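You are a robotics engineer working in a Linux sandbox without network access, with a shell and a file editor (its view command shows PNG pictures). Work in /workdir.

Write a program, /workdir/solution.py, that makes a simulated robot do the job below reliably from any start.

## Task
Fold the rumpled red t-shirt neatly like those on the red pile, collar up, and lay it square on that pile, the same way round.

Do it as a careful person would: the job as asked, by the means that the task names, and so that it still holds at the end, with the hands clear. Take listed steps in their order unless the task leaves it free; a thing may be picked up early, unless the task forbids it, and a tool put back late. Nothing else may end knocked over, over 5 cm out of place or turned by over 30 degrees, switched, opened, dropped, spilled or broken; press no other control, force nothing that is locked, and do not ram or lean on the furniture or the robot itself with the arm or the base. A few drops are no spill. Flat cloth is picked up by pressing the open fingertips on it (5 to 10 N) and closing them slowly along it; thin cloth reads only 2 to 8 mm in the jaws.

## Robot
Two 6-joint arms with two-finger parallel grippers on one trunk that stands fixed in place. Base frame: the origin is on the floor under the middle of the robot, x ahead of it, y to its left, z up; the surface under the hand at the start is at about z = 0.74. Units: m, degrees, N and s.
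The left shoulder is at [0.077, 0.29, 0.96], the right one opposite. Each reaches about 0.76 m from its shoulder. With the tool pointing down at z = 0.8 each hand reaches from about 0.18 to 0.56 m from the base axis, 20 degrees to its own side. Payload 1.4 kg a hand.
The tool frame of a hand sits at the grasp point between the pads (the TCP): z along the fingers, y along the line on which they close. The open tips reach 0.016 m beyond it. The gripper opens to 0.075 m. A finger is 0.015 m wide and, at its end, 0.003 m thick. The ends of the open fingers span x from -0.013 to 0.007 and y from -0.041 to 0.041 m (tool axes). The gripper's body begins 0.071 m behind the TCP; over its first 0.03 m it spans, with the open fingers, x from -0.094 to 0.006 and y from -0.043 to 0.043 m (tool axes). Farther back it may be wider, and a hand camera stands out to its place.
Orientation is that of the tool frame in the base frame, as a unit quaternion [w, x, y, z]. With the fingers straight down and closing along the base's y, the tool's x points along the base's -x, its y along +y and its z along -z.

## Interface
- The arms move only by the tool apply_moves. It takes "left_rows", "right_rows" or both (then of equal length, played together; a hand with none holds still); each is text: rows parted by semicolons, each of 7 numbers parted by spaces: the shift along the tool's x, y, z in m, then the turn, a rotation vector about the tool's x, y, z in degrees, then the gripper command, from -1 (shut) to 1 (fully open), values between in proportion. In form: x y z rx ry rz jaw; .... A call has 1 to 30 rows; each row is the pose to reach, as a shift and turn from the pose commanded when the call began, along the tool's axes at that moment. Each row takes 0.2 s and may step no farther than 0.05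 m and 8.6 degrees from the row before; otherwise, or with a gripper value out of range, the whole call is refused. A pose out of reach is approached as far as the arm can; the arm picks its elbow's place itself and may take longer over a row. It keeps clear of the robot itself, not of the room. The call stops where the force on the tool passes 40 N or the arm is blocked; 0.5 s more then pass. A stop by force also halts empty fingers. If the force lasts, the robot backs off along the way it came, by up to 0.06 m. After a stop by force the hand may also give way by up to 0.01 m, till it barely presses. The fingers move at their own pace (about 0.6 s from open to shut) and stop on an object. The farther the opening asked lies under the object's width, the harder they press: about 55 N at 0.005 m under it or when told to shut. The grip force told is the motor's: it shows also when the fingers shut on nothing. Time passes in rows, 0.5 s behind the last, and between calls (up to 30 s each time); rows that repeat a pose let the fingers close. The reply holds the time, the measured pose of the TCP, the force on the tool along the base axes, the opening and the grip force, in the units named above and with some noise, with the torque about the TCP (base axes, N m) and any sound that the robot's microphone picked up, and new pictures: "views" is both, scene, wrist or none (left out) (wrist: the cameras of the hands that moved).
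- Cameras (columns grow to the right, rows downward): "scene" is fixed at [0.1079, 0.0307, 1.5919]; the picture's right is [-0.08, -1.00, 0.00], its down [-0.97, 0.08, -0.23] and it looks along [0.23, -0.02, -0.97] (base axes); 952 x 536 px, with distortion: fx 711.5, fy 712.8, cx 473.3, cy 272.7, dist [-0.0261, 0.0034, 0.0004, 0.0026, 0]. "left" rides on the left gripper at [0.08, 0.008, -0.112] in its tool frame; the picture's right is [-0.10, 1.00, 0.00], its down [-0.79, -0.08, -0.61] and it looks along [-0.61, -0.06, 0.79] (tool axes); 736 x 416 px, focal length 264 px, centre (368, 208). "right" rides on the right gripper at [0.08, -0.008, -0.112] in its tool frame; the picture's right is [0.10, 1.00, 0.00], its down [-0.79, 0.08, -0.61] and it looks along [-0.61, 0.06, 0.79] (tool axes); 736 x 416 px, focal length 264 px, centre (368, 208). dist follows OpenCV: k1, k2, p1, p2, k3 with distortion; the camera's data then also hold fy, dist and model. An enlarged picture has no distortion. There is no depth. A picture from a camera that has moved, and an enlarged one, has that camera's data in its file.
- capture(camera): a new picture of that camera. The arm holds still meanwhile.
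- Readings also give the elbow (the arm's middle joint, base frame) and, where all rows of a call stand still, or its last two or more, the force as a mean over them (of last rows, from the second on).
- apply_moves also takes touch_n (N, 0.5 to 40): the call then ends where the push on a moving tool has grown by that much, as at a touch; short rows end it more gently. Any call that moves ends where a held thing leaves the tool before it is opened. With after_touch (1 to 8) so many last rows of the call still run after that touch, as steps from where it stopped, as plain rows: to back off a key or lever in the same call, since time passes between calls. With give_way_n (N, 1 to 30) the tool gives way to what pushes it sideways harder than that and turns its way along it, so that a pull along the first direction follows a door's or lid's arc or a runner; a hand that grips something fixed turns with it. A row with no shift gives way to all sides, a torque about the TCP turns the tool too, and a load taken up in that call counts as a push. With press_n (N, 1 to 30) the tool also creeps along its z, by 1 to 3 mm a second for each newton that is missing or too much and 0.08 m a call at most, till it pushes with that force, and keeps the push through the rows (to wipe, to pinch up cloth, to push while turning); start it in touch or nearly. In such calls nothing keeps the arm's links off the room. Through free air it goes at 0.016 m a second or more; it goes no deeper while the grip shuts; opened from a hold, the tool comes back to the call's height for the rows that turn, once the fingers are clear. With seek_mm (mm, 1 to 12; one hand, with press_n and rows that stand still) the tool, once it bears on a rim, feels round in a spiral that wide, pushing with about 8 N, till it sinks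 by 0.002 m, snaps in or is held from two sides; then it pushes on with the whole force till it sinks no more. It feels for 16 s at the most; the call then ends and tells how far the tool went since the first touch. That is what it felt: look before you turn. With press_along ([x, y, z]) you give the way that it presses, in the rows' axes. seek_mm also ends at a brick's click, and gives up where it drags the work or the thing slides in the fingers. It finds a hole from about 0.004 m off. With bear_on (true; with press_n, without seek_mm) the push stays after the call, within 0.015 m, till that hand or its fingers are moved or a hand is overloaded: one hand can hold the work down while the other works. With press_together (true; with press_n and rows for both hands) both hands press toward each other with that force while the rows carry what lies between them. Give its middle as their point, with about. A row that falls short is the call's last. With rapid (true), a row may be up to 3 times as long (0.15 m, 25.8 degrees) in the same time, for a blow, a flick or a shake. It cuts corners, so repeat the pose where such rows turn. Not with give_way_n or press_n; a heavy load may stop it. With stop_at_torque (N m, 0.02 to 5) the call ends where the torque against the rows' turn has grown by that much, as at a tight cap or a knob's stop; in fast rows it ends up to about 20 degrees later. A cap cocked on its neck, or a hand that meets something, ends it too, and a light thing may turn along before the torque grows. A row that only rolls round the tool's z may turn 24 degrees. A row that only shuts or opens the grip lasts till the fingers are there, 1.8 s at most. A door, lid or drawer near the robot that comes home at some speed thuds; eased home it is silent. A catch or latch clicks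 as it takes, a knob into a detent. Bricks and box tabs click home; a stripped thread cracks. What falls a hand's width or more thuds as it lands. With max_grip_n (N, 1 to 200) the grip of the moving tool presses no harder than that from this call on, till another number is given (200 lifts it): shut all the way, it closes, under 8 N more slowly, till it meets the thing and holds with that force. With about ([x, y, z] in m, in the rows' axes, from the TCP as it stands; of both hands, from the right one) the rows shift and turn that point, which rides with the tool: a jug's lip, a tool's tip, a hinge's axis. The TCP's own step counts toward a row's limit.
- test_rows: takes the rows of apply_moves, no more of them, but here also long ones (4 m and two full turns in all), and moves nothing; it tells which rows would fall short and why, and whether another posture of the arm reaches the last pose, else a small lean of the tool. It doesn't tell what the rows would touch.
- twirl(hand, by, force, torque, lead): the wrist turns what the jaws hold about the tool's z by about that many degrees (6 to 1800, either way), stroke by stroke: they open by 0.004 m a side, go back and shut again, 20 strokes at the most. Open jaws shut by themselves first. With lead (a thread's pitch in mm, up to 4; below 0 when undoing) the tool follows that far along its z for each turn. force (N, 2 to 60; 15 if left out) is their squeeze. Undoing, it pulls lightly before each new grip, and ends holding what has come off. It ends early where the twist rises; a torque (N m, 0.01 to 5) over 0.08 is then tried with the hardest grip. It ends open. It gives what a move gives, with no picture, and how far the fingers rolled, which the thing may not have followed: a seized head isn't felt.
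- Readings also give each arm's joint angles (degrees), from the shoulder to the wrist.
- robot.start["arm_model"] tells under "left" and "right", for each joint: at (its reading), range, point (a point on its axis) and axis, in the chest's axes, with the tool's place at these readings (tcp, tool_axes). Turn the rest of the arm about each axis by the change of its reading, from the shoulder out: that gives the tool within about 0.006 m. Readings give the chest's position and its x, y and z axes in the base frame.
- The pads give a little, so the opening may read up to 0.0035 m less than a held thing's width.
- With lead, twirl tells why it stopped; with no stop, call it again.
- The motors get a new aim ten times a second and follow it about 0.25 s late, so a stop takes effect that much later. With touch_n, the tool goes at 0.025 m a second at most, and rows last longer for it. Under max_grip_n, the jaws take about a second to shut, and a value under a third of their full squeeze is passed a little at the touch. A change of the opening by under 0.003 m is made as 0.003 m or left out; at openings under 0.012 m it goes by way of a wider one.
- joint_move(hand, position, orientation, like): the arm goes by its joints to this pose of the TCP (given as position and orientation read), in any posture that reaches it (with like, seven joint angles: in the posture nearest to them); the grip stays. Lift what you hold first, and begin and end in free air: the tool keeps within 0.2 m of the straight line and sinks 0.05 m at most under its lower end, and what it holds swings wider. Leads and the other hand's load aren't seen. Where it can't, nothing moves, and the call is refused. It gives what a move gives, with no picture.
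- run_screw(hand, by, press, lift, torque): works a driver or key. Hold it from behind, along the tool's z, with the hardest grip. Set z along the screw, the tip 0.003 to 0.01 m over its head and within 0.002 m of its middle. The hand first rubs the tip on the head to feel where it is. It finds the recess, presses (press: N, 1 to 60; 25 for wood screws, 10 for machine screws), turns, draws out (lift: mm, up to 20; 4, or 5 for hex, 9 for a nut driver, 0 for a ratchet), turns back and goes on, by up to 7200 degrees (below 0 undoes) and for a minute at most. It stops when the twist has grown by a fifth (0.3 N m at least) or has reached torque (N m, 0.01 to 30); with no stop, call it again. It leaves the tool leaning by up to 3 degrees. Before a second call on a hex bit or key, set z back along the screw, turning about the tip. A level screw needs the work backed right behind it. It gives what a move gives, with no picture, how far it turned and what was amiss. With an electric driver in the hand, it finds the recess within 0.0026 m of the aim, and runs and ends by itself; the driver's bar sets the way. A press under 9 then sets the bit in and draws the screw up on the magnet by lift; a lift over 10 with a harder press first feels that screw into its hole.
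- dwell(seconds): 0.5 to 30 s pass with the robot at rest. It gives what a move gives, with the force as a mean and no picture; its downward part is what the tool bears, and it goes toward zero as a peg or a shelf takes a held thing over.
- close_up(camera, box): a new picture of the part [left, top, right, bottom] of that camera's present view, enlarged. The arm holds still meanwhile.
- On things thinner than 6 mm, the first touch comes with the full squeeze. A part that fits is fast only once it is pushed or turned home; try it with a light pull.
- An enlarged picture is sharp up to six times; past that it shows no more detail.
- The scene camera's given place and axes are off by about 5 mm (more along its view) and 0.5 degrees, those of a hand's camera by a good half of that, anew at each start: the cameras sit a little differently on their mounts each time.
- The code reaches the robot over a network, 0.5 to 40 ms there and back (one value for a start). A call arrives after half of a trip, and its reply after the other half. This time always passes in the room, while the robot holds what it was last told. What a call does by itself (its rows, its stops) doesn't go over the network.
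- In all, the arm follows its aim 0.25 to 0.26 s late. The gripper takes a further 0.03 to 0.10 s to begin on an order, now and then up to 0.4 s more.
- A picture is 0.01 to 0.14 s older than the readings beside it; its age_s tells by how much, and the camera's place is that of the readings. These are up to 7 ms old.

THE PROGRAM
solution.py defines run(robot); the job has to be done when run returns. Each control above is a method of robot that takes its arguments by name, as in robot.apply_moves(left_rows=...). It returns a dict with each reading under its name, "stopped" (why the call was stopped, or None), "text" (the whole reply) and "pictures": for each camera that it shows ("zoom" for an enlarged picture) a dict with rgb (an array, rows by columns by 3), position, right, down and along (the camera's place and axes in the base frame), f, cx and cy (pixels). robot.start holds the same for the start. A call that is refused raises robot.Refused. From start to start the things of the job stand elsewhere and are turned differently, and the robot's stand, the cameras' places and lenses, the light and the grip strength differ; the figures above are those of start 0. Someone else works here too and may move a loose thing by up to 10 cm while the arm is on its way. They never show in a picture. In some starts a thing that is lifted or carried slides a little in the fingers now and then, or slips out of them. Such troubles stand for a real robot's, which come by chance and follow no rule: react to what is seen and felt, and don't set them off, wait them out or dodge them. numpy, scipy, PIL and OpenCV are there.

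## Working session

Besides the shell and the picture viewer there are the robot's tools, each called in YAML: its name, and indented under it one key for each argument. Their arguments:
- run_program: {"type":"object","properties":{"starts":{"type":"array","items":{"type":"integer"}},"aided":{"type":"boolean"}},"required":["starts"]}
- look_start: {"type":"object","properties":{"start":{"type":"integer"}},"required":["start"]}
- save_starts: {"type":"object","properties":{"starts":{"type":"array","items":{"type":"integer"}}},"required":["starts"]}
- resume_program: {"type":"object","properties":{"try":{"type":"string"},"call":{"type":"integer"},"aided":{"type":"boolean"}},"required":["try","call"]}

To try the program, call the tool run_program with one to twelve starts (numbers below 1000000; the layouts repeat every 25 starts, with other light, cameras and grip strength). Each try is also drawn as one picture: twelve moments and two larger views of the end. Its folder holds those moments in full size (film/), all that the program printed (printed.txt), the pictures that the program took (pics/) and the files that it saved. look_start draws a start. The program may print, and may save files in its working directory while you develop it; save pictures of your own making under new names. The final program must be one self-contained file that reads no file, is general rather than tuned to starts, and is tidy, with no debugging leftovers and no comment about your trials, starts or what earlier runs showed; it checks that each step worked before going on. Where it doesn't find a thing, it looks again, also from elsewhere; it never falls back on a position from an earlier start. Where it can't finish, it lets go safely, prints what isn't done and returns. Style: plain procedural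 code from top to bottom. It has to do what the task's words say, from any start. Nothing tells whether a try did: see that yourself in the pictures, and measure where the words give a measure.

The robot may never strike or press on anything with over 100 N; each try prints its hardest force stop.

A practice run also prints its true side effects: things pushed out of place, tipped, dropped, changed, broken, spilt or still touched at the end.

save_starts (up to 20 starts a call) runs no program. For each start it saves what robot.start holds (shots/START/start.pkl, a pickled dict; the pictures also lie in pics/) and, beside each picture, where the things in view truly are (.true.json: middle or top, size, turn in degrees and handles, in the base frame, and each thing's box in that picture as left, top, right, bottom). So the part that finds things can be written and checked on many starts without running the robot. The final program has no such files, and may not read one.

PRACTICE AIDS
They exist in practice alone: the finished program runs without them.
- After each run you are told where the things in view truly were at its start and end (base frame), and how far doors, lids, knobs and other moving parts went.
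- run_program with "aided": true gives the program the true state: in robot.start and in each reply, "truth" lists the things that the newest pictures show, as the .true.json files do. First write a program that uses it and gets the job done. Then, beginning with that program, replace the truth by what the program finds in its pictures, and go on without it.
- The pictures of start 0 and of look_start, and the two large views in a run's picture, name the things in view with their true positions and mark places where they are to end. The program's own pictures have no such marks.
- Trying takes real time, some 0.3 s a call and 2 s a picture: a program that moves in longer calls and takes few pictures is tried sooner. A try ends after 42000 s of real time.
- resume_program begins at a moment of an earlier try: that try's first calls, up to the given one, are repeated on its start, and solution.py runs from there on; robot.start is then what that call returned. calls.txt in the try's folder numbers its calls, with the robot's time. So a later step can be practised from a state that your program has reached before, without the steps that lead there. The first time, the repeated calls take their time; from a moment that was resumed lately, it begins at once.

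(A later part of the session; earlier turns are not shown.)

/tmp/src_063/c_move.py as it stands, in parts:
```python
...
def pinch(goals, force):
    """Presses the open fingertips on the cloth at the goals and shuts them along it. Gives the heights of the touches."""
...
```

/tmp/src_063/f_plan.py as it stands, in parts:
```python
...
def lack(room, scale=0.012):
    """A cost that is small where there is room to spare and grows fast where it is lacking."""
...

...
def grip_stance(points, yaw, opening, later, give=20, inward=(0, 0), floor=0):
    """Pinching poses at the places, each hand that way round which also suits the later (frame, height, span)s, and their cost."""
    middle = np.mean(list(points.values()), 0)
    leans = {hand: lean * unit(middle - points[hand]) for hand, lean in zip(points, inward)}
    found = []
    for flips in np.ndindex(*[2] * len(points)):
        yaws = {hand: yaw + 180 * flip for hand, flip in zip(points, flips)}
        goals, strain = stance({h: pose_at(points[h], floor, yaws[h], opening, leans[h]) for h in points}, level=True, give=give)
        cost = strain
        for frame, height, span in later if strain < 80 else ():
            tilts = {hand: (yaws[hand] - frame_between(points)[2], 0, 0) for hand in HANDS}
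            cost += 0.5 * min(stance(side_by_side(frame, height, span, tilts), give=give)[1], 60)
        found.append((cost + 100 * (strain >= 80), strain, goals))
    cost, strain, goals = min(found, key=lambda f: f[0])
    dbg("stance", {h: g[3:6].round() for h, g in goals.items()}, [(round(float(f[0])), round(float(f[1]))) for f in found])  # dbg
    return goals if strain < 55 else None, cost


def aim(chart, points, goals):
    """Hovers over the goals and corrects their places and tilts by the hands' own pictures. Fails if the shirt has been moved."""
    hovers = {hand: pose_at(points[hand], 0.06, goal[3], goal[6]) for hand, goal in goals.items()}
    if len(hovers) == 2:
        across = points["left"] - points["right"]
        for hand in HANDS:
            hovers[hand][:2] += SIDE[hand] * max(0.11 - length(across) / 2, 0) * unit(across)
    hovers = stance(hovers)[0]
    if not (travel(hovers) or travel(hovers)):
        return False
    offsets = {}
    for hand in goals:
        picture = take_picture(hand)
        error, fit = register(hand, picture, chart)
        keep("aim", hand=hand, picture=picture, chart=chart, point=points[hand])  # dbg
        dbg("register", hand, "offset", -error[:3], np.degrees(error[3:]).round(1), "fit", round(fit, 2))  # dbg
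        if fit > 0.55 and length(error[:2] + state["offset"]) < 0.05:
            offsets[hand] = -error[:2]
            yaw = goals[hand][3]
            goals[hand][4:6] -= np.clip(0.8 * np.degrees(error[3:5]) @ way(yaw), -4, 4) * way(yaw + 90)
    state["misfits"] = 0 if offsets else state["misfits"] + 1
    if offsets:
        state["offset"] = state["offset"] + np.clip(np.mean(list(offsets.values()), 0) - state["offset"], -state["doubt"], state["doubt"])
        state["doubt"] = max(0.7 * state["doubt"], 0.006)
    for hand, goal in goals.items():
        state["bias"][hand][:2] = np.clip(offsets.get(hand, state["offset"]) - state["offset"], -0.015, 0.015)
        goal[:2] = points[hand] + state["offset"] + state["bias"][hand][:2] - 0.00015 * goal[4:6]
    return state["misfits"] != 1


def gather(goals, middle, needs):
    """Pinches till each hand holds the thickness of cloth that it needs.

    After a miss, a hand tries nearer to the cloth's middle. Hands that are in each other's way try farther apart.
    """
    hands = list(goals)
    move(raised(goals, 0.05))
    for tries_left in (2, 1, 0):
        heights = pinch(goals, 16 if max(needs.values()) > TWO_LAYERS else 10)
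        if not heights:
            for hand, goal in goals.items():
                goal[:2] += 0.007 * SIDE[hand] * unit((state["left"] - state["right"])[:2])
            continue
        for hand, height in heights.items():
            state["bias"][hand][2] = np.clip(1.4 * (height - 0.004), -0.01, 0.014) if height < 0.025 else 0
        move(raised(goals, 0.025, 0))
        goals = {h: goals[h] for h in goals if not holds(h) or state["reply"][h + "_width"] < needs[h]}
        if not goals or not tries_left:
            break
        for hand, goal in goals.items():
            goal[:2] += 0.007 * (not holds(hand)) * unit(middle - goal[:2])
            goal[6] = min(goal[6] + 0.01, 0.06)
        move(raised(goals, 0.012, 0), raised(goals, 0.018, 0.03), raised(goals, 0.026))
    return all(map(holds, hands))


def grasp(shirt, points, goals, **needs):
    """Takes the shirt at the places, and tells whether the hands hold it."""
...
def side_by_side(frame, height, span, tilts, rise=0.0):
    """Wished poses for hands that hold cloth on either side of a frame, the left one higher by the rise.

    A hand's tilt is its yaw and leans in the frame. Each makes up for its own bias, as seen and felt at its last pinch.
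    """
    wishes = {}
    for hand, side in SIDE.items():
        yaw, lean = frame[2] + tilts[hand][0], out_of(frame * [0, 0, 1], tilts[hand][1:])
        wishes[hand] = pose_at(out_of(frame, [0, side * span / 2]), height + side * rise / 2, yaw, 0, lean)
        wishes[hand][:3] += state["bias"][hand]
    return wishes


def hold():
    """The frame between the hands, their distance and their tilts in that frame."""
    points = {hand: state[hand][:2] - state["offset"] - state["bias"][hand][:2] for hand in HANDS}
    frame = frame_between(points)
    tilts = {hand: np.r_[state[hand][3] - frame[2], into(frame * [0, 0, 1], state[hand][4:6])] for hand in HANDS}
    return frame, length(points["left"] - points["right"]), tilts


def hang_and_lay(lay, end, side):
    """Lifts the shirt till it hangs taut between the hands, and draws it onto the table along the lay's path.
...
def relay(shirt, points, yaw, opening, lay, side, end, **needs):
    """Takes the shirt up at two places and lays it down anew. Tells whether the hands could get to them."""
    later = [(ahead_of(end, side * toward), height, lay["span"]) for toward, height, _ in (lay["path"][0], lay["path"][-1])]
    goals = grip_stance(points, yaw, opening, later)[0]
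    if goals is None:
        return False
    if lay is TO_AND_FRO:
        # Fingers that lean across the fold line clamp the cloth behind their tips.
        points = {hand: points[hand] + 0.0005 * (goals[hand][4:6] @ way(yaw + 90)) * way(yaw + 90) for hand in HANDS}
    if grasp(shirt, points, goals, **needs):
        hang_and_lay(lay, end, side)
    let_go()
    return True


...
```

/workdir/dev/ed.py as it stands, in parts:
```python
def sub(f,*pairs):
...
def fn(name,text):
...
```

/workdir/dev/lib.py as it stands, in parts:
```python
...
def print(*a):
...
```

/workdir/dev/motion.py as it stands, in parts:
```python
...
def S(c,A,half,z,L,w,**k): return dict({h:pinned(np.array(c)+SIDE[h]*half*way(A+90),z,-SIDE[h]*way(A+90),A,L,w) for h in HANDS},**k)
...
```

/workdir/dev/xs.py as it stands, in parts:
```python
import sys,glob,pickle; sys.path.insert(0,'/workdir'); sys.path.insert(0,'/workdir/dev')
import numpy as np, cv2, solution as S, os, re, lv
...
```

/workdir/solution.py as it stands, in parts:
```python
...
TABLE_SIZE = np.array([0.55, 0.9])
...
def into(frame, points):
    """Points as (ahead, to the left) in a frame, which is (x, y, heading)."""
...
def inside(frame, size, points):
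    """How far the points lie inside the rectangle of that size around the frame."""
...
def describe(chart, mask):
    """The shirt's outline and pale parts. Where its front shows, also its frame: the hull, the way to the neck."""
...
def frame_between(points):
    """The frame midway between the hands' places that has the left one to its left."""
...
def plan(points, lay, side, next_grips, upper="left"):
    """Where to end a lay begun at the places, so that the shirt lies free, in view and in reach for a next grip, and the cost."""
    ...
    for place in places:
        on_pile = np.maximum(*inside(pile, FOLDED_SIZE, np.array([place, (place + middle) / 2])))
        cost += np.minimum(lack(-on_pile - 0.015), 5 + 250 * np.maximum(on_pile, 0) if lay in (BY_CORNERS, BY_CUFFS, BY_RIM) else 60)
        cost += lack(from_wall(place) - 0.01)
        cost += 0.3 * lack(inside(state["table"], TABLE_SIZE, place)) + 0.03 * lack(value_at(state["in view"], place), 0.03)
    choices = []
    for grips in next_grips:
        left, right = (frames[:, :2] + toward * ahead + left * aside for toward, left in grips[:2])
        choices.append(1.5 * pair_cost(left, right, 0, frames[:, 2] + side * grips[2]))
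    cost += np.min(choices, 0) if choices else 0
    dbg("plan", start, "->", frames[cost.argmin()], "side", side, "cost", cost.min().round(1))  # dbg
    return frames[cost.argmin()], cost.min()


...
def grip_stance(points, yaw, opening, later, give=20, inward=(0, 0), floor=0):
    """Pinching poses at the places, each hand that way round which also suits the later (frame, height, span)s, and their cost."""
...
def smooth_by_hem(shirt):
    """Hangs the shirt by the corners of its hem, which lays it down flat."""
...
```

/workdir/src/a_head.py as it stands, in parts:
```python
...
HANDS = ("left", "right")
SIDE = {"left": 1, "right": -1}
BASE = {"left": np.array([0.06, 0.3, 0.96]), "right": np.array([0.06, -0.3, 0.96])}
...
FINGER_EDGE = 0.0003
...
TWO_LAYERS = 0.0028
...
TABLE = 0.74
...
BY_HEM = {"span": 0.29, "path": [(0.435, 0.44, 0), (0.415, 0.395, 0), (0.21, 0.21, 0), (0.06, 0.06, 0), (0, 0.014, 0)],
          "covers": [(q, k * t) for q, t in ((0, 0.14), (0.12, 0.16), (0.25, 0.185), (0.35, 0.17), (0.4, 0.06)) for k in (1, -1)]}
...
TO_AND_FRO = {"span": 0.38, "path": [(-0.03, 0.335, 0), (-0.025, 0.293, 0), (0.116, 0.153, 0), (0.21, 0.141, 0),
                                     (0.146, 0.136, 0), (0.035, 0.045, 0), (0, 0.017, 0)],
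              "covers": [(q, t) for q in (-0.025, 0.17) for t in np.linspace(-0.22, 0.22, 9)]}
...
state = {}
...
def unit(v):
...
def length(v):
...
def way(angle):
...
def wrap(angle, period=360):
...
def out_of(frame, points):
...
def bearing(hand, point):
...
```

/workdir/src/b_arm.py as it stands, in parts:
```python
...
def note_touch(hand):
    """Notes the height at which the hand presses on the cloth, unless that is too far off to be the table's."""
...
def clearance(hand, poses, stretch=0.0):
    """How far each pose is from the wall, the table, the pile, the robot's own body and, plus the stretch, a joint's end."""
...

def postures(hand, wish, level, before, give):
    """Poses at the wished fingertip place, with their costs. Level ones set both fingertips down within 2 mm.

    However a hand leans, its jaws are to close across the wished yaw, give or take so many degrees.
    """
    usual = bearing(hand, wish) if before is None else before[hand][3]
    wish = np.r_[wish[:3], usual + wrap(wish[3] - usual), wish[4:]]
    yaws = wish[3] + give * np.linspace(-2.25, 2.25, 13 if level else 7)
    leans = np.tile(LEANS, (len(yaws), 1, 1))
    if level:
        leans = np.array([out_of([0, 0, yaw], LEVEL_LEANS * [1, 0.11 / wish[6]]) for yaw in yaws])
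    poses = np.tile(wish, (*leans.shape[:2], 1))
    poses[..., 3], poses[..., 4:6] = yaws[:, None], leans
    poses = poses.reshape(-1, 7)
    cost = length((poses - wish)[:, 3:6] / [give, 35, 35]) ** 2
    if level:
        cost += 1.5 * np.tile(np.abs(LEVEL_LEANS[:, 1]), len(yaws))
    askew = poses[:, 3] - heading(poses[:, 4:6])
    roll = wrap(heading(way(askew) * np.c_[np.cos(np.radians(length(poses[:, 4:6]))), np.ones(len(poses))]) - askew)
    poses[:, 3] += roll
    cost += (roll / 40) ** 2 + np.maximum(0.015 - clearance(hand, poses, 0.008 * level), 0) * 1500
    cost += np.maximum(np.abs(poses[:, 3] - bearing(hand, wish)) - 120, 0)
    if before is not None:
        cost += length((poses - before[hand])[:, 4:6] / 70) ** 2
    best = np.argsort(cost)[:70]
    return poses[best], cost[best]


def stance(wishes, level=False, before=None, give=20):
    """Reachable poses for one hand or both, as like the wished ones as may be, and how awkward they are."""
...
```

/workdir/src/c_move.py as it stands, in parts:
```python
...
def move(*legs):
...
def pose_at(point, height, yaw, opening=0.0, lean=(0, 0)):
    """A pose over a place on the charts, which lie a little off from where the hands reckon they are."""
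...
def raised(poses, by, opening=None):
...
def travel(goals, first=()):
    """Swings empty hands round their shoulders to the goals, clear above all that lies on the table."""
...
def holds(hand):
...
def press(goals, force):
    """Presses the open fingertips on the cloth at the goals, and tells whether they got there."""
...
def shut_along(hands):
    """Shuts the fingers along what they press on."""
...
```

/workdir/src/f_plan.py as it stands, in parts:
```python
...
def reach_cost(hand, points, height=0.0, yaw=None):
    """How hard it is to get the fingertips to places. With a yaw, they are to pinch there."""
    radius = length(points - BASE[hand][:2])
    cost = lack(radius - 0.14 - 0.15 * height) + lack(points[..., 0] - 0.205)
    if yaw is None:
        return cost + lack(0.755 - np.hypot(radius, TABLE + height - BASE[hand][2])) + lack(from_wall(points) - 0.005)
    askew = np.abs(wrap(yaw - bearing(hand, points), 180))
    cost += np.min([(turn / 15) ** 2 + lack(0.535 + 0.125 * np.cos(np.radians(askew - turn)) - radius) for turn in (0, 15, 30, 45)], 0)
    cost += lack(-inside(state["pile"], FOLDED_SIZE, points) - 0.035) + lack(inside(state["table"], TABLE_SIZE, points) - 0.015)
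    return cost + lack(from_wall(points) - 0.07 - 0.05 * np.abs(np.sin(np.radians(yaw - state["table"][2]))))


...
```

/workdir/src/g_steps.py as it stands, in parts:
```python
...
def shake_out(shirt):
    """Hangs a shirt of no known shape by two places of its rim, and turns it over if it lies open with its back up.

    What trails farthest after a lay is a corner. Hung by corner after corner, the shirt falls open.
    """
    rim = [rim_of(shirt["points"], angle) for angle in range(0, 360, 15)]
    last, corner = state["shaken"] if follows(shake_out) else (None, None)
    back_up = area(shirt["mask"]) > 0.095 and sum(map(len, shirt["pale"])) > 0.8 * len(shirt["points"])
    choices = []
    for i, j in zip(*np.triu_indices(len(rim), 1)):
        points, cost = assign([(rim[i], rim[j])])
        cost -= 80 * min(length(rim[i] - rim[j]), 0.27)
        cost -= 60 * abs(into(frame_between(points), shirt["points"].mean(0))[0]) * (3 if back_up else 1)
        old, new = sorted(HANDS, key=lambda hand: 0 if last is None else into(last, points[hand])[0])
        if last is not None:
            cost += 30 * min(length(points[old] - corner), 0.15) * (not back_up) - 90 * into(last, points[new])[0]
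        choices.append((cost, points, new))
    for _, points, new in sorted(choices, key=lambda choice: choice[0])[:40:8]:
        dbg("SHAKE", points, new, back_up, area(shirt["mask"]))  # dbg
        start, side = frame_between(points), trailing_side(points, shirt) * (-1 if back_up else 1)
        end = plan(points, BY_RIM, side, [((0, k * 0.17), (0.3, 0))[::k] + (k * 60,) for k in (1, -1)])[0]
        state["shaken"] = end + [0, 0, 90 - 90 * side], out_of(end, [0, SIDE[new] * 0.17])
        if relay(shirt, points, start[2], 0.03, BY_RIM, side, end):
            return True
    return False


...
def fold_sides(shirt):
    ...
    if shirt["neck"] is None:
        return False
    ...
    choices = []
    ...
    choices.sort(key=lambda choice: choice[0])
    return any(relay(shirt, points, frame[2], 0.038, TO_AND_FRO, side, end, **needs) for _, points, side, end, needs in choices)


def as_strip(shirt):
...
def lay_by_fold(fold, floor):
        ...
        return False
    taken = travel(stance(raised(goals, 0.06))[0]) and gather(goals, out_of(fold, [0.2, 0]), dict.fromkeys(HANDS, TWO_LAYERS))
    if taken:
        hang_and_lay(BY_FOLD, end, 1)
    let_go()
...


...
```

```bash
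cd /workdir; cat dev/ed.py dev/build.sh dev/pick.py dev/dry.py /tmp/terms.py; diff <(cat /tmp/src_063/c_move.py) src/c_move.py
```

```text
def sub(f,*pairs):
    import glob
    f=glob.glob(f'/workdir/src/{f}_*.py')[0]; s=open(f).read()
    for a,b in zip(pairs[::2],pairs[1::2]):
        assert s.count(a)==1,(f,s.count(a),a); s=s.replace(a,b)
    open(f,'w').write(s)
def fn(name,text):
    "replace function"
    import glob,re
    for f in glob.glob('/workdir/src/?_*.py'):
        s=open(f).read(); m=re.search(rf'^def {name}\(.*?(?=\n+^\S|\n*\Z)',s,re.S|re.M)
        if m:
            open(f,'w').write(s[:m.start()]+text.strip('\n')+s[m.end():] if text else s[:m.start()]+s[m.end():].lstrip('\n')); return
    raise KeyError(name)
#!/bin/bash
cd /workdir; cat src/?_*.py > solution.py
import glob,pickle,sys,numpy as np,os,time
sys.path.insert(0,'/workdir'); import solution as S
verbose='-v' in sys.argv
S.dbg=(lambda *a: print('     ',*a)) if verbose else (lambda *a: None)
S.keep=lambda *a,**k: None; S.V=lambda n:0
class Stop(Exception): pass
def stop(*a,**k): raise Stop
S.grasp=stop; S.travel=stop; S.park=lambda *a: None; S.zoom=stop
names={'HEM':S.smooth_by_hem}
for pat in [a for a in sys.argv[1:] if a!='-v']:
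  last=None
  for f in sorted(glob.glob('/workdir/runs/'+pat+'_look.pkl')):
    k=pickle.load(open(f,'rb'))
    if os.path.dirname(f)!=last: steps=[]; last=os.path.dirname(f); print(); print(last.split('/')[-1],end=': ')
    if k['mask'] is None or k['state']['right'][6]==0 and 'k03' in f: continue
    old=S.state.get('shaken'); S.state.clear(); S.state['shaken']=old; S.state.update(k['state']); S.state['steps']=steps
    S.state.setdefault('bias',{h:np.zeros(3) for h in S.HANDS})
    shirt=S.describe(k['chart'],k['mask']); t=time.time()
    taken=None
    for step in (S.lay_on_pile,S.fold_sides,S.smooth_by_hem,S.spread_by_cuffs,S.double_back,S.open_heap,S.shake_out,S.draw_near):
        try:
            if step(shirt): taken=step; break
        except Stop: taken=step; break
    steps.append(taken)
    print(os.path.basename(f)[1:3],taken and taken.__name__[:6],f'{time.time()-t:.0f}s',end=' | ',flush=True)
"dry.py run/k..: kinematics only: the step for that look, and after a side fold the carry"
import os,sys,pickle,glob,numpy as np; sys.path.insert(0,'/workdir'); import solution as S
from solution import *
V='-v' in sys.argv
S.dbg=lambda *a: print('  ',*a) if a[0] in ('plan','insets','HEM','CUFFS') or V and a[0]=='stance' else 0
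S.keep=lambda *a,**k:0
def play(paths,rapid=False):
    c={h[0]:round(float(clearance(h,p).min()),3) for h,p in paths.items()}; L,R=(arm_shape(h,paths.get(h,state[h]))[1] for h in HANDS); g=(length(L[:,:,None]-R[:,None])-RADII-RADII[:,None]).min()
    if V or min(c.values())<0.003 or g<0.005: print('    ',c,'gap',round(g,3),*[f"{h[0]} {p[-1][:3]} {p[-1][3:6].round()}" for h,p in paths.items()])
    if g<0.005:
        L,R=(arm_shape(h,paths.get(h,state[h]))[1] for h in HANDS); D=length(L[:,:,None]-R[:,None])-RADII-RADII[:,None]; i=np.unravel_index(D.argmin(),D.shape)
        print('       row',i[0],'of',len(D),'balls',int(i[1]),int(i[2]),*[f"{h[0]} {p[i[0]][:3]} {p[i[0]][3:6].round()}" for h,p in paths.items()],L[min(i[0],len(L)-1),i[1]],R[min(i[0],len(R)-1),i[2]])
    for h,p in paths.items(): state[h]=p[-1]
    return True
S.play=play; S.measured=lambda h: state[h]; S.holds=lambda h: state[h][6]==0; S.tauten=lambda most: most-0.015
def aim(chart,points,goals):
    hovers={h:pose_at(points[h],.06,g[3],g[6]) for h,g in goals.items()}
    a=points['left']-points['right']
    for h in HANDS: hovers[h][:2]+=SIDE[h]*max(.11-length(a)/2,0)*unit(a)
    return S.travel(stance(hovers)[0])
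def gather(goals,m,n): S.move(raised(goals,.05)); S.move(goals); S.move(raised(goals,.025,0)); return True
S.aim=aim; S.gather=gather; S.take_picture=lambda c:0; S.chart_of=lambda *a:0; S.front_marks=lambda *a:None
hl=S.hang_and_lay
def hang(lay,end,side):
    hl(lay,end,side); state['lay']=lay,end,side
S.hang_and_lay=hang
for pat in [a for a in sys.argv[1:] if a!='-v']:
  for f in sorted(glob.glob('/workdir/runs/'+pat+'_look.pkl')):
    k=pickle.load(open(f,'rb')); state.clear(); state.update(k['state']); state.update(steps=[smooth_by_hem],last=0); print(f[14:])
    state['bias']={h:np.zeros(3) for h in HANDS}
    chart,mask=k['chart'],k['mask']
    if 'TURN' in os.environ:
        dx,dy,da=eval(os.environ['TURN']); c=np.array([.255,.32]); src=into(np.r_[c+[dx,dy],da],GRID)+c; chart,mask=value_at(chart,src),value_at(mask,src)
    shirt=describe(chart,mask)
    if fold_sides(shirt):
        lay,end,side=state['lay']; c=out_of(end,[side*.0725,0]); h=min((end[2]+90,end[2]-90),key=lambda a:abs(wrap(a-state['pile'][2])))
        fold=np.r_[c,h]; print('   fold',fold,'overhang',-inside(state['table'],TABLE_SIZE,out_of(fold,[-.208,-.083])).round(3))
        points,goals=across_strip(fold,.166)
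        if goals: print('   ',{h:g[3:6].round() for h,g in goals.items()}); carry_to_pile(dict(shirt,neck=c,frame=fold),points,goals,np.r_[berth()[:2]+state['offset'],state['pile'][2]]); let_go()
    else: smooth_by_hem(shirt)
import sys,pickle,numpy as np; sys.path.insert(0,'/workdir'); import solution as S
from solution import *
k=pickle.load(open('/workdir/runs/'+sys.argv[1]+'_look.pkl','rb')); state.update(k['state'])
print('pile',state['pile'],'table',state['table'],'offset',state['offset'])
lay=BY_HEM; side=1
frames=np.array([(x,y,a) for x,y,a in eval(sys.argv[2])],float)
ahead, aside = side * way(frames[:, 2]), way(frames[:, 2] + 90)
T={}
for n,(toward, height, _) in zip(('top','mid','end'),(lay["path"][0], max(lay["path"][1:]), lay["path"][-1])):
    middle = frames[:, :2] + toward * ahead; span=lay['span']
    T[n]=pair_cost(middle + span / 2 * aside, middle - span / 2 * aside, height)
    if n=='top': T['rtop']=length(middle-span/2*aside-BASE['right'][:2])*100; T['wall']=from_wall(middle+span/2*aside)*100
places = [frames[:, :2] + toward * ahead + left * aside for toward, left in lay["covers"]]
middle = np.mean(places, 0); pile=state['pile']
T['pile']=sum(np.minimum(lack(-np.maximum(*inside(pile, FOLDED_SIZE, np.array([p, (p + middle) / 2]))) - 0.015),60) for p in places)
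T['wallc']=sum(lack(from_wall(p)-.01) for p in places)
T['edge']=sum(.3*lack(inside(state['table'],TABLE_SIZE,p)) for p in places)
T['view']=sum(.03*lack(value_at(state['in view'],p),.03) for p in places)
lines = [((0.37, k * 0.08), (0, k * 0.085))[::side] + (0,) for k in (1, -1)]
grips=lines[1]
left, right = (frames[:, :2] + toward * ahead + left * aside for toward, left in grips[:2])
T['grip']=1.5*pair_cost(left,right,0,frames[:,2]); T['gl']=1.5*reach_cost('left',left,0,frames[:,2]); T['gr']=1.5*reach_cost('right',right,0,frames[:,2])
T['r']=length(right-BASE['right'][:2])*100; T['in']=inside(state['table'],TABLE_SIZE,right)*100
print('frame'.ljust(22),*[n.rjust(6) for n in T])
for i,f in enumerate(frames): print(str(f).ljust(22),*[f'{v[i]:6.1f}' for v in T.values()])
34c34
<     """Cuts legs into rows. A leg maps hands to their next poses, and may give the "step" of a row."""
---
>     """Cuts legs into rows. A leg maps hands to their next poses, and may give the "step" of a row and say that it is "checked"."""
44c44
<             path.extend(leaned(hand, path[-1] + np.outer(np.arange(1, count + 1) / count, ways[hand])))
---
>             path.extend(leaned(hand, path[-1] + np.outer(np.arange(1, count + 1) / count, ways[hand]), "checked" in leg))
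139,140c139,140
< def pinch(goals, force):
<     """Presses the open fingertips on the cloth at the goals and shuts them along it. Gives the heights of the touches."""
---
> def press(goals, force):
>     """Presses the open fingertips on the cloth at the goals, and tells whether they got there."""
144,145c144,145
<     if not move(raised(goals, 0.026), dict(close, step=0.0075)):
<         return {}
---
>     if not move(dict(raised(goals, 0.026), checked=True), dict(close, step=0.0075, checked=True)):
>         return False
149c149
<         if not deeper or not move(deeper):
---
>         if not deeper or not move(dict(deeper, checked=True)):
151,152c151,156
<     heights = {hand: measured(hand)[2] - TABLE for hand in goals}
<     shut = raised(present(goals), -0.001, 0)
---
>     return True
> 
> 
> def shut_along(hands):
>     """Shuts the fingers along what they press on."""
>     shut = raised(present(hands), -0.001, 0)
155,158c159,161
<     move(shut, shut, raised(shut, 0.002))
<     if any(state["reply"][hand + "_width"] > 0.009 for hand in goals):
<         move(raised(present(goals), 0, 0))
<     return heights
---
>     move(*[dict(leg, checked=True) for leg in (shut, shut, raised(shut, 0.002))])
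>     if any(state["reply"][hand + "_width"] > 0.009 for hand in hands):
>         move(dict(raised(present(hands), 0, 0), checked=True))
163c166
<     return (left - right)[:3] - state["bias"]["left"] + state["bias"]["right"]
---
>     return (left - right)[:3] - np.r_[state["bias"]["left"] - state["bias"]["right"], sag("left", left) - sag("right", right)]
```

```bash
cd /workdir; cat > /tmp/e2.py <<'EOF'
import sys; sys.path.insert(0,'/workdir/dev')
from ed import *
sub('f','''        state["bias"][hand][:2] = np.clip(offsets.get(hand, state["offset"]) - state["offset"], -0.015, 0.015)
        goal[:2] = points[hand] + state["offset"] + state["bias"][hand][:2] - 0.00015 * goal[4:6]
''','''        state["bias"][hand] = np.clip(offsets.get(hand, state["offset"]) - state["offset"], -0.015, 0.015)
        goal[:2] = points[hand] + state["offset"] + state["bias"][hand] - 0.00015 * goal[4:6]
        goal[:] = turned_to_reach(hand, goal)
''',
'''        goals, strain = stance({h: pose_at(points[h], floor, yaws[h], opening, leans[h]) for h in points}, level=True, give=give)
''','''        wishes = {hand: pose_at(points[hand] + state["bias"][hand], floor, yaws[hand], opening, leans[hand]) for hand in points}
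        goals, strain = stance(wishes, level=True, give=give)
''',
'''    A hand's tilt is its yaw and leans in the frame. Each makes up for its own bias, as seen and felt at its last pinch.
''','''    A hand's tilt is its yaw and leans in the frame. Each makes up for its own bias, as seen at its last pinch.
''',
'''        wishes[hand][:3] += state["bias"][hand]
''','''        wishes[hand][:2] += state["bias"][hand]
''',
'''state["offset"] - state["bias"][hand][:2] for hand in HANDS}''','''state["offset"] - state["bias"][hand] for hand in HANDS}''',
'''    for hand in HANDS:
        # A leaning finger has felt the table with its edge, and so too high.
        excess = FINGER_EDGE * max(length(pinched[hand][1:]) - length(legs[-1][hand][4:6]), 0)
        for leg in legs:
            leg[hand][2] -= min(excess, max(state["bias"][hand][2], 0) + 0.004)
''','',
'''    if grasp(shirt, points, goals, **needs):
        hang_and_lay(lay, end, side)
''','''    if grasp(shirt, points, goals, **needs) or lay is BY_HEM and all(map(holds, HANDS)):
        hang_and_lay(lay, end, side)
''')
fn('gather','''
def gather(goals, middle, needs):
    """Pinches till each hand holds the thickness of cloth that it needs, and tells whether they all do.

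    After a miss, a hand tries nearer to the cloth's middle. Hands that are in each other's way try farther apart.
    """
    hands = list(goals)
    move(raised(goals, 0.05))
    for tries_left in (2, 1, 0):
        if not press(goals, 16 if max(needs.values()) > TWO_LAYERS else 10):
            for hand, goal in goals.items():
                goal[:2] += 0.007 * SIDE[hand] * unit((state["left"] - state["right"])[:2])
            continue
        for hand in goals if tries_left == 2 and not state["covered"] else ():
            note_touch(hand)
        shut_along(goals)
        move(raised(goals, 0.025, 0))
        goals = {h: goals[h] for h in goals if not holds(h) or state["reply"][h + "_width"] < needs[h]}
        if not goals or not tries_left:
            break
        for hand, goal in goals.items():
            goal[:2] += 0.007 * (not holds(hand)) * unit(middle - goal[:2])
            goal[6] = min(goal[6] + 0.01, max(goal[6], 0.06))
        move(raised(goals, 0.012, 0), raised(goals, 0.018, 0.03), raised(goals, 0.026))
    return not goals and all(map(holds, hands))
''')
sub('b','''def postures(hand,''','''def turned_to_reach(hand, pose):
    """The pose, turned about the vertical by as little as brings it within reach."""
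    turns = np.arange(-30, 31, 3.0)
    tries = np.array([np.r_[pose[:3], pose[3] + turn, out_of([0, 0, turn], pose[4:6]), pose[6]] for turn in turns])
    return tries[np.argmax(np.minimum(clearance(hand, tries), 0.003) - np.abs(turns) * 1e-4)]


def postures(hand,''')
sub('g','''    taken = travel(stance(raised(goals, 0.06))[0]) and gather(goals, out_of(fold, [0.2, 0]), dict.fromkeys(HANDS, TWO_LAYERS))
    if taken:
''','''    if travel(stance(raised(goals, 0.06))[0]):
        gather(goals, out_of(fold, [0.2, 0]), dict.fromkeys(HANDS, TWO_LAYERS))
    taken = all(map(holds, HANDS))
    if taken:
''',
'''    return any(relay(shirt, points, frame[2], 0.038, TO_AND_FRO, side, end, **needs) for _, points, side, end, needs in choices)
''','''    return any(relay(shirt, points, frame[2], 0.038, TO_AND_FRO, side, end, **needs)
               for cost, points, side, end, needs in choices if cost < 60)
''')
EOF
python3 /tmp/e2.py; grep -h "goal\[6\]" /tmp/src_063/f_plan.py; grep -h "SIDES" runs/06[0-3]_*/log.txt | awk '{print $(NF-1), $NF}' | awk '{printf "%.0f+%.0f ", $1, $2}'; echo
cat > /tmp/rmax.py <<'EOF'
import sys,numpy as np; sys.path.insert(0,'/workdir'); 
import importlib.util
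src=''.join(open(f).read() for f in sorted(__import__('glob').glob('/workdir/src/?_*.py')))
exec(src)
state.update(table=np.array([.5,0.3,45]),offset=np.zeros(2))
state['table']=np.array([2,0,0.])
h='right'
yaws=np.arange(-90,90,15)
print('x    ',*[f'{y:5d}' for y in yaws])
for x in (.21,.23,.25,.27,.29,.31,.34,.4):
    row=[]
    for yaw in yaws:
        best=0
        for r in np.arange(.45,.7,.005):
            y=BASE[h][1]+np.sqrt(r*r-(x-.06)**2)
            P=[np.r_[x,y,TABLE,yy,out_of([0,0,yy],[a,c*2.9]),.038] for yy in (yaw,yaw+180,yaw-180) for a in range(-35,41,5) for c in (-1,0,1) if abs(yy-bearing(h,np.array([x,y])))<120]
            if clearance(h,np.array(P),.008).max()>=.014: best=r
        row.append(best)
    print(x,' ',*[f'{v*1000:5.0f}' for v in row], ' bearing',round(float(np.degrees(np.arccos((x-.06)/.56)))))
EOF
python3 /tmp/rmax.py
```

```text
    hovers = {hand: pose_at(points[hand], 0.06, goal[3], goal[6]) for hand, goal in goals.items()}
            goal[6] = min(goal[6] + 0.01, 0.06)
4+25 4+25 4+25 1+2 9+5 3+1 0+2 9+4 5+5 1+7 1+4 5+5 1+7 1+4 5+2 14+4 1+3 1+4 15+1 24+4 22+4 0+1 10+4 3+4 4+21 7+21 10+16 4+29 4+29 6+20 9+95 9+94 3+34 19+270 5+20 11+44 7+12 8+12 
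x       -90   -75   -60   -45   -30   -15     0    15    30    45    60    75
0.21       0     0     0   575   555   520   490   465     0     0     0     0  bearing 74
0.23       0   635   625   595   550   520   485   460   460     0   480   545  bearing 72
0.25     655   640   620   590   545   530   495   470   475   485   525   655  bearing 70
0.27     650   640   615   585   540   535   535   485   490   530   635   655  bearing 68
0.29     650   635   610   575   540   545   560   515   530   590   655   655  bearing 66
0.31     650   635   610   570   535   550   575   550   570   650   655   655  bearing 63
0.34     650   630   600   560   535   555   595   605   640   650   655   655  bearing 60
0.4     640   620   585   540   545   575   605   630   645   655   655   655  bearing 53
```

```bash
cd /workdir; cat > /tmp/e3.py <<'EOF'
import sys; sys.path.insert(0,'/workdir/dev')
from ed import *
sub('f','''    askew = np.abs(wrap(yaw - bearing(hand, points), 180))
    cost += np.min([(turn / 15) ** 2 + lack(0.535 + 0.125 * np.cos(np.radians(askew - turn)) - radius) for turn in (0, 15, 30, 45)], 0)
''','''    choices = []
    for turn in np.arange(-45, 46, 7.5):
        # The hand reaches farther by leaning along its jaws, if its body has room for that before the trunk.
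        askew = wrap(yaw + turn - bearing(hand, points), 180)
        room = (points[..., 0] - 0.2 - 0.095 * way(bearing(hand, points) + askew)[..., 0]) / 0.045
        choices.append((turn / 15) ** 2 + lack(0.535 + 0.125 * way(askew)[..., 0] * np.clip(room, -0.9, 1) - radius))
    cost += np.min(choices, 0)
''')
EOF
python3 /tmp/e3.py; dev/build.sh
cat > dev/load.py <<'EOF'
import pickle,numpy as np,sys
sys.path.insert(0,'/workdir'); import solution as S
def load(f):
    k=pickle.load(open(f,'rb')); S.state.clear(); S.state.update(k['state'])
    S.state['bias']={h:np.array(S.state.get('bias',{}).get(h,np.zeros(2))[:2]) for h in S.HANDS}
    S.state.setdefault('touches',{h:np.zeros((0,5)) for h in S.HANDS})
    return k
EOF
python3 - <<'EOF'
import re
s=open('/workdir/dev/pick.py').read()
s=s.replace("S.state.setdefault('bias',{h:np.zeros(3) for h in S.HANDS})","S.state['bias']={h:np.array(S.state.get('bias',{}).get(h,np.zeros(2))[:2]) for h in S.HANDS}; S.state.setdefault('touches',{h:np.zeros((0,5)) for h in S.HANDS})")
open('/workdir/dev/pick.py','w').write(s)
s=open('/workdir/dev/dry.py').read()
s=s.replace("state['bias']={h:np.zeros(3) for h in HANDS}","state['bias']={h:np.zeros(2) for h in HANDS}; state.setdefault('touches',{h:np.zeros((0,5)) for h in HANDS})")
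open('/workdir/dev/dry.py','w').write(s)
EOF
for r in runs/06[23]_*; do echo $r $(ls $r | grep look | tr '\n' ' ' | sed 's/_look.pkl//g'); done; grep -h "HEM\|plan\|SIDES\|stance" runs/063_start6214/log.txt | cut -c1-220 | head -30
```

```text
runs/062_start5019 k03
runs/063_start6003 k01 k03 k05 k08 k11 k14
runs/063_start6008
runs/063_start6012 k01 k03 k05 k08 k11 k14
runs/063_start6013 k01 k03 k05 k07 k10 k13 k16 k21 k24 k27 k30 k33 k36
runs/063_start6016 k01 k03 k05 k08 k11 k14
runs/063_start6023 k01 k03 k05 k08 k11 k14
runs/063_start6114 k01 k03 k05 k08 k11 k14
runs/063_start6119 k01 k03 k05 k08 k11 k14
runs/063_start6122 k01 k03 k05 k08 k11 k14
runs/063_start6209 k01 k03 k05 k08 k11 k14 k15 k18 k21 k24 k27
runs/063_start6214 k01 k03 k05 k08 k11 k14 k17 k20 k23 k26 k29 k32 k35 k38 k41 k44 k47 k50 k53 k56 k59 k62 k65 k68 k69 k72 k75 k78 k81 k84
runs/063_start6222 k01 k03 k05 k08 k11 k14 k15 k18 k21 k24 k27
[5|3.4] stance {'right': array([72., 11., 33.])} [(17, 17), (1, 1)]
[79|15.2] stance {'left': array([17.,  0.,  0.])} [(5, 5), (0, 0)]
[177|23.1] plan [ 0.399  0.144 24.407] -> [  0.39   0.36 -75.  ] side 1 cost 7.0
[289|39.1] plan [  0.508   0.236 -12.06 ] -> [0.54 0.34 0.  ] side -1 cost 2.8
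[290|39.1] stance {'left': array([-7., 25., -3.]), 'right': array([-7., 20., -3.])} [(8, 1), (9, 1), (28, 19), (29, 20)]
[452|65.5] HEM {'left': array([0.26 , 0.489]), 'right': array([0.258, 0.209])} 0.009103058865100084
[452|65.5] plan [ 0.259  0.349 -0.337] -> [ 0.225  0.32  -7.5  ] side 1 cost 8.2
[452|65.5] stance {'left': array([0., 0., 0.]), 'right': array([136., -23.,  26.])} [(34, 7), (28, 8), (37, 9), (31, 10)]
[684|94.5] plan [  0.39    0.221 -99.512] -> [  0.45   0.14 -75.  ] side -1 cost 20.1
[684|94.5] SIDES [  0.431   0.291 -10.258] {'left': array([0.574, 0.19 ]), 'right': array([0.205, 0.252])} 5.607880698590768 20.10903805404253
[684|94.5] stance {'left': array([-10.,  25.,  -4.]), 'right': array([123., -25.,  31.])} [(15, 13), (14, 11), (186, 86), (192, 92)]
[908|130.6] plan [ 0.437  0.201 17.058] -> [  0.33   0.26 -22.5 ] side 1 cost 0.4
[908|130.6] stance {'left': array([107.,   9., -29.]), 'right': array([77.,  8., 34.])} [(3, 3), (32, 27), (4, 3), (32, 27)]
[1215|166.4] plan [  0.514   0.137 -59.207] -> [ 0.57  0.3  -7.5 ] side -1 cost 13.3
[1215|166.4] stance {'left': array([-59.,  20., -34.]), 'right': array([-59.,   0.,   0.])} [(13, 1), (13, 1), (35, 22), (35, 22)]
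[1340|194.3] plan [ 0.221  0.367 -0.762] -> [  0.33   0.36 -30.  ] side 1 cost 5.5
[1341|194.3] stance {'left': array([164.,   0.,   0.]), 'right': array([149., -30.,  18.])} [(14, 4), (14, 3), (14, 5), (14, 4)]
[1453|218.2] plan [ 0.266  0.356 -8.673] -> [0.555 0.3   0.   ] side -1 cost 13.4
[1453|218.2] stance {'left': array([-9.,  0.,  0.]), 'right': array([-39.,  -8.,   6.])} [(5, 2), (7, 3), (8, 3), (9, 4)]
[1626|243.1] plan [ 0.415  0.151 79.771] -> [ 0.3  0.3 -7.5] side 1 cost 6.8
[1626|243.1] stance {'left': array([80.,  0.,  0.]), 'right': array([51., 29., 28.])} [(21, 16), (181, 81), (22, 16), (181, 81)]
[1797|271.0] plan [  0.473   0.199 -74.579] -> [0.555 0.3   0.   ] side -1 cost 13.9
[1797|271.0] stance {'left': array([-45.,  25., -25.]), 'right': array([105.,  -4.,  14.])} [(8, 6), (7, 3), (31, 26), (29, 24)]
[2030|307.7] plan [  0.347   0.329 -17.178] -> [  0.315   0.36  -22.5  ] side 1 cost 5.2
[2030|307.7] stance {'left': array([-17.,   0.,   0.]), 'right': array([177.,  15.,   3.])} [(15, 4), (13, 2), (16, 5), (14, 3)]
[2282|338.6] plan [ 0.365  0.163 79.146] -> [ 0.57  0.3  -7.5 ] side -1 cost 13.4
[2283|338.6] stance {'left': array([79.,  0.,  0.]), 'right': array([64., 17., 36.])} [(9, 2), (66, 58), (10, 2), (67, 58)]
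[2404|364.8] HEM {'left': array([0.6  , 0.457]), 'right': array([0.556, 0.179])} 64.02429571054623
[2404|364.8] plan [ 0.338  0.258 55.508] -> [  0.315   0.34  -22.5  ] side 1 cost 6.9
[2404|364.8] stance {'left': array([56.,  0.,  0.]), 'right': array([56., 23., 33.])} [(12, 1), (83, 73), (13, 2), (186, 86)]
```

```bash
cd /workdir; cat > /tmp/hp.py <<'EOF'
import sys,glob; sys.path.insert(0,'/workdir/dev'); from load import *
from solution import *
S.dbg=lambda *a:0
src=open('/workdir/solution.py').read()
import re
plansrc=re.search(r'^def plan\(.*?(?=\n+^\S)',src,re.S|re.M).group(0)
class Stop(Exception): pass
def relay(shirt, points, yaw, opening, lay, side, end, **needs):
    left,right=(out_of(end,[side*a,b]) for a,b in ((0.37,-0.08),(0,-0.085)))
    pts={'left':left,'right':right}
    later=[]
    e2,c2=S.plan(pts,TO_AND_FRO,-1 if False else (1 if into(frame_between(pts),out_of(end,[.2,0]))[0]>0 else -1),[((0.13,0),(0.03,0),0)],'left')
    g,c=grip_stance(pts,end[2],.038,())
    print('   end',end,'hem',right,'r %.3f'%length(right-BASE['right'][:2]),'in %.3f'%inside(state['table'],TABLE_SIZE,right),'skew',None if g is None else [round(float(wrap(g[h][3]-end[2],180))) for h in HANDS],'lean',None if g is None else g['right'][4:6].round(),'S %.0f'%c2,e2)
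    return True
S.relay=relay
for pat in sys.argv[2:]:
  for f in sorted(glob.glob('/workdir/runs/'+pat+'_look.pkl')):
    k=load(f); print(f[14:],state['offset'],state['bias']['right'])
    shirt=describe(k['chart'],k['mask'])
    for w in eval(sys.argv[1]):
        exec(plansrc.replace('1.5 * pair_cost',f'({w} if lay is BY_HEM else 1.5) * pair_cost'),S.__dict__)
        print(w,end=''); S.smooth_by_hem(shirt)
EOF
python3 /tmp/hp.py '(1.5,3,5)' '063_start6[12]*/k08' '063_start60[01]*/k08'
```

```text
063_start6114/k08_look.pkl [-0.     0.008] [0.001 0.006]
1.5   end [ 0.225  0.3   -7.5  ] hem [0.214 0.216] r 0.538 in 0.040 skew [-8, -30] lean [-20.  15.] S 21 [  0.465   0.14  -75.   ]
3   end [ 0.225  0.3   -7.5  ] hem [0.214 0.216] r 0.538 in 0.040 skew [-8, -30] lean [-20.  15.] S 21 [  0.465   0.14  -75.   ]
5   end [ 0.225  0.3   -7.5  ] hem [0.214 0.216] r 0.538 in 0.040 skew [-8, -30] lean [-20.  15.] S 21 [  0.465   0.14  -75.   ]
063_start6119/k08_look.pkl [0.008 0.007] [0.002 0.001]
1.5   end [ 0.225  0.3   -7.5  ] hem [0.214 0.216] r 0.538 in 0.046 skew [0, -30] lean [-24.  18.] S 21 [  0.45   0.16 -75.  ]
3   end [ 0.225  0.3   -7.5  ] hem [0.214 0.216] r 0.538 in 0.046 skew [0, -30] lean [-24.  18.] S 21 [  0.45   0.16 -75.  ]
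5   end [ 0.225  0.3   -7.5  ] hem [0.214 0.216] r 0.538 in 0.046 skew [0, -30] lean [-24.  18.] S 21 [  0.45   0.16 -75.  ]
063_start6122/k08_look.pkl [-0.005 -0.006] [-0.    -0.004]
1.5   end [ 0.21  0.34 -7.5 ] hem [0.199 0.256] r 0.573 in 0.104 skew [0, -30] lean [-16.  12.] S 15 [  0.435   0.16  -75.   ]
3   end [ 0.21  0.34 -7.5 ] hem [0.199 0.256] r 0.573 in 0.104 skew [0, -30] lean [-16.  12.] S 15 [  0.435   0.16  -75.   ]
5   end [0.21 0.3  0.  ] hem [0.21  0.215] r 0.536 in 0.083 skew [0, -30] lean [-17.  10.] S 15 [  0.435   0.16  -75.   ]
063_start6209/k08_look.pkl [-0.006 -0.003] [0.005 0.001]
1.5   end [  0.24   0.32 -15.  ] hem [0.218 0.238] r 0.561 in 0.045 skew [0, -22] lean [-24.  18.] S 29 [  0.45   0.16 -75.  ]
3   end [  0.24   0.32 -15.  ] hem [0.218 0.238] r 0.561 in 0.045 skew [0, -22] lean [-24.  18.] S 29 [  0.45   0.16 -75.  ]
5   end [ 0.225  0.3   -7.5  ] hem [0.214 0.216] r 0.538 in 0.027 skew [0, -22] lean [-26.  15.] S 29 [  0.45   0.16 -75.  ]
063_start6214/k08_look.pkl [0.01  0.012] [0.    0.006]
1.5   end [ 0.225  0.3   -7.5  ] hem [0.214 0.216] r 0.538 in 0.045 skew [0, -30] lean [-24.  18.] S 20 [  0.45   0.14 -75.  ]
3   end [ 0.225  0.3   -7.5  ] hem [0.214 0.216] r 0.538 in 0.045 skew [0, -30] lean [-24.  18.] S 20 [  0.45   0.14 -75.  ]
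5   end [ 0.225  0.3   -7.5  ] hem [0.214 0.216] r 0.538 in 0.045 skew [0, -30] lean [-24.  18.] S 20 [  0.45   0.14 -75.  ]
063_start6222/k08_look.pkl [ 0.001 -0.004] [ 0.001 -0.003]
1.5   end [ 0.21  0.32 -7.5 ] hem [0.199 0.236] r 0.553 in 0.088 skew [0, -30] lean [-16.  12.] S 12 [  0.45   0.14 -75.  ]
3   end [0.21 0.28 0.  ] hem [0.21  0.195] r 0.517 in 0.067 skew [0, -22] lean [-18.   8.] S 12 [  0.45   0.14 -75.  ]
5   end [0.21 0.28 0.  ] hem [0.21  0.195] r 0.517 in 0.067 skew [0, -22] lean [-18.   8.] S 12 [  0.45   0.14 -75.  ]
063_start6003/k08_look.pkl [ 0.01  -0.007] [0.004 0.   ]
1.5   end [ 0.3  -0.04  7.5 ] hem [ 0.311 -0.124] r 0.306 in 0.051 skew None lean None S 2 [  0.525  -0.04  -67.5  ]
3   end [ 0.3  -0.04  7.5 ] hem [ 0.311 -0.124] r 0.306 in 0.051 skew None lean None S 2 [  0.525  -0.04  -67.5  ]
5   end [ 0.3  -0.04  7.5 ] hem [ 0.311 -0.124] r 0.306 in 0.051 skew None lean None S 2 [  0.525  -0.04  -67.5  ]
063_start6012/k08_look.pkl [ 0.007 -0.002] [-0.    -0.001]
1.5   end [0.24 0.1  7.5 ] hem [0.251 0.016] r 0.369 in 0.044 skew [-8, -8] lean [-10.   0.] S 2 [  0.48   0.02 -67.5 ]
3   end [0.24 0.1  7.5 ] hem [0.251 0.016] r 0.369 in 0.044 skew [-8, -8] lean [-10.   0.] S 2 [  0.48   0.02 -67.5 ]
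5   end [0.24 0.1  7.5 ] hem [0.251 0.016] r 0.369 in 0.044 skew [-8, -8] lean [-10.   0.] S 2 [  0.48   0.02 -67.5 ]
063_start6016/k08_look.pkl [-0.001 -0.009] [0.003 0.   ]
1.5   end [0.21 0.06 0.  ] hem [ 0.21  -0.025] r 0.313 in 0.093 skew [-8, -8] lean [-20.   3.] S 3 [  0.435  -0.1   -82.5  ]
3   end [0.21 0.06 0.  ] hem [ 0.21  -0.025] r 0.313 in 0.093 skew [-8, -8] lean [-20.   3.] S 3 [  0.435  -0.1   -82.5  ]
5   end [0.21 0.08 0.  ] hem [ 0.21  -0.005] r 0.331 in 0.093 skew [-7, -8] lean [-20.   3.] S 3 [  0.435  -0.1   -82.5  ]
```

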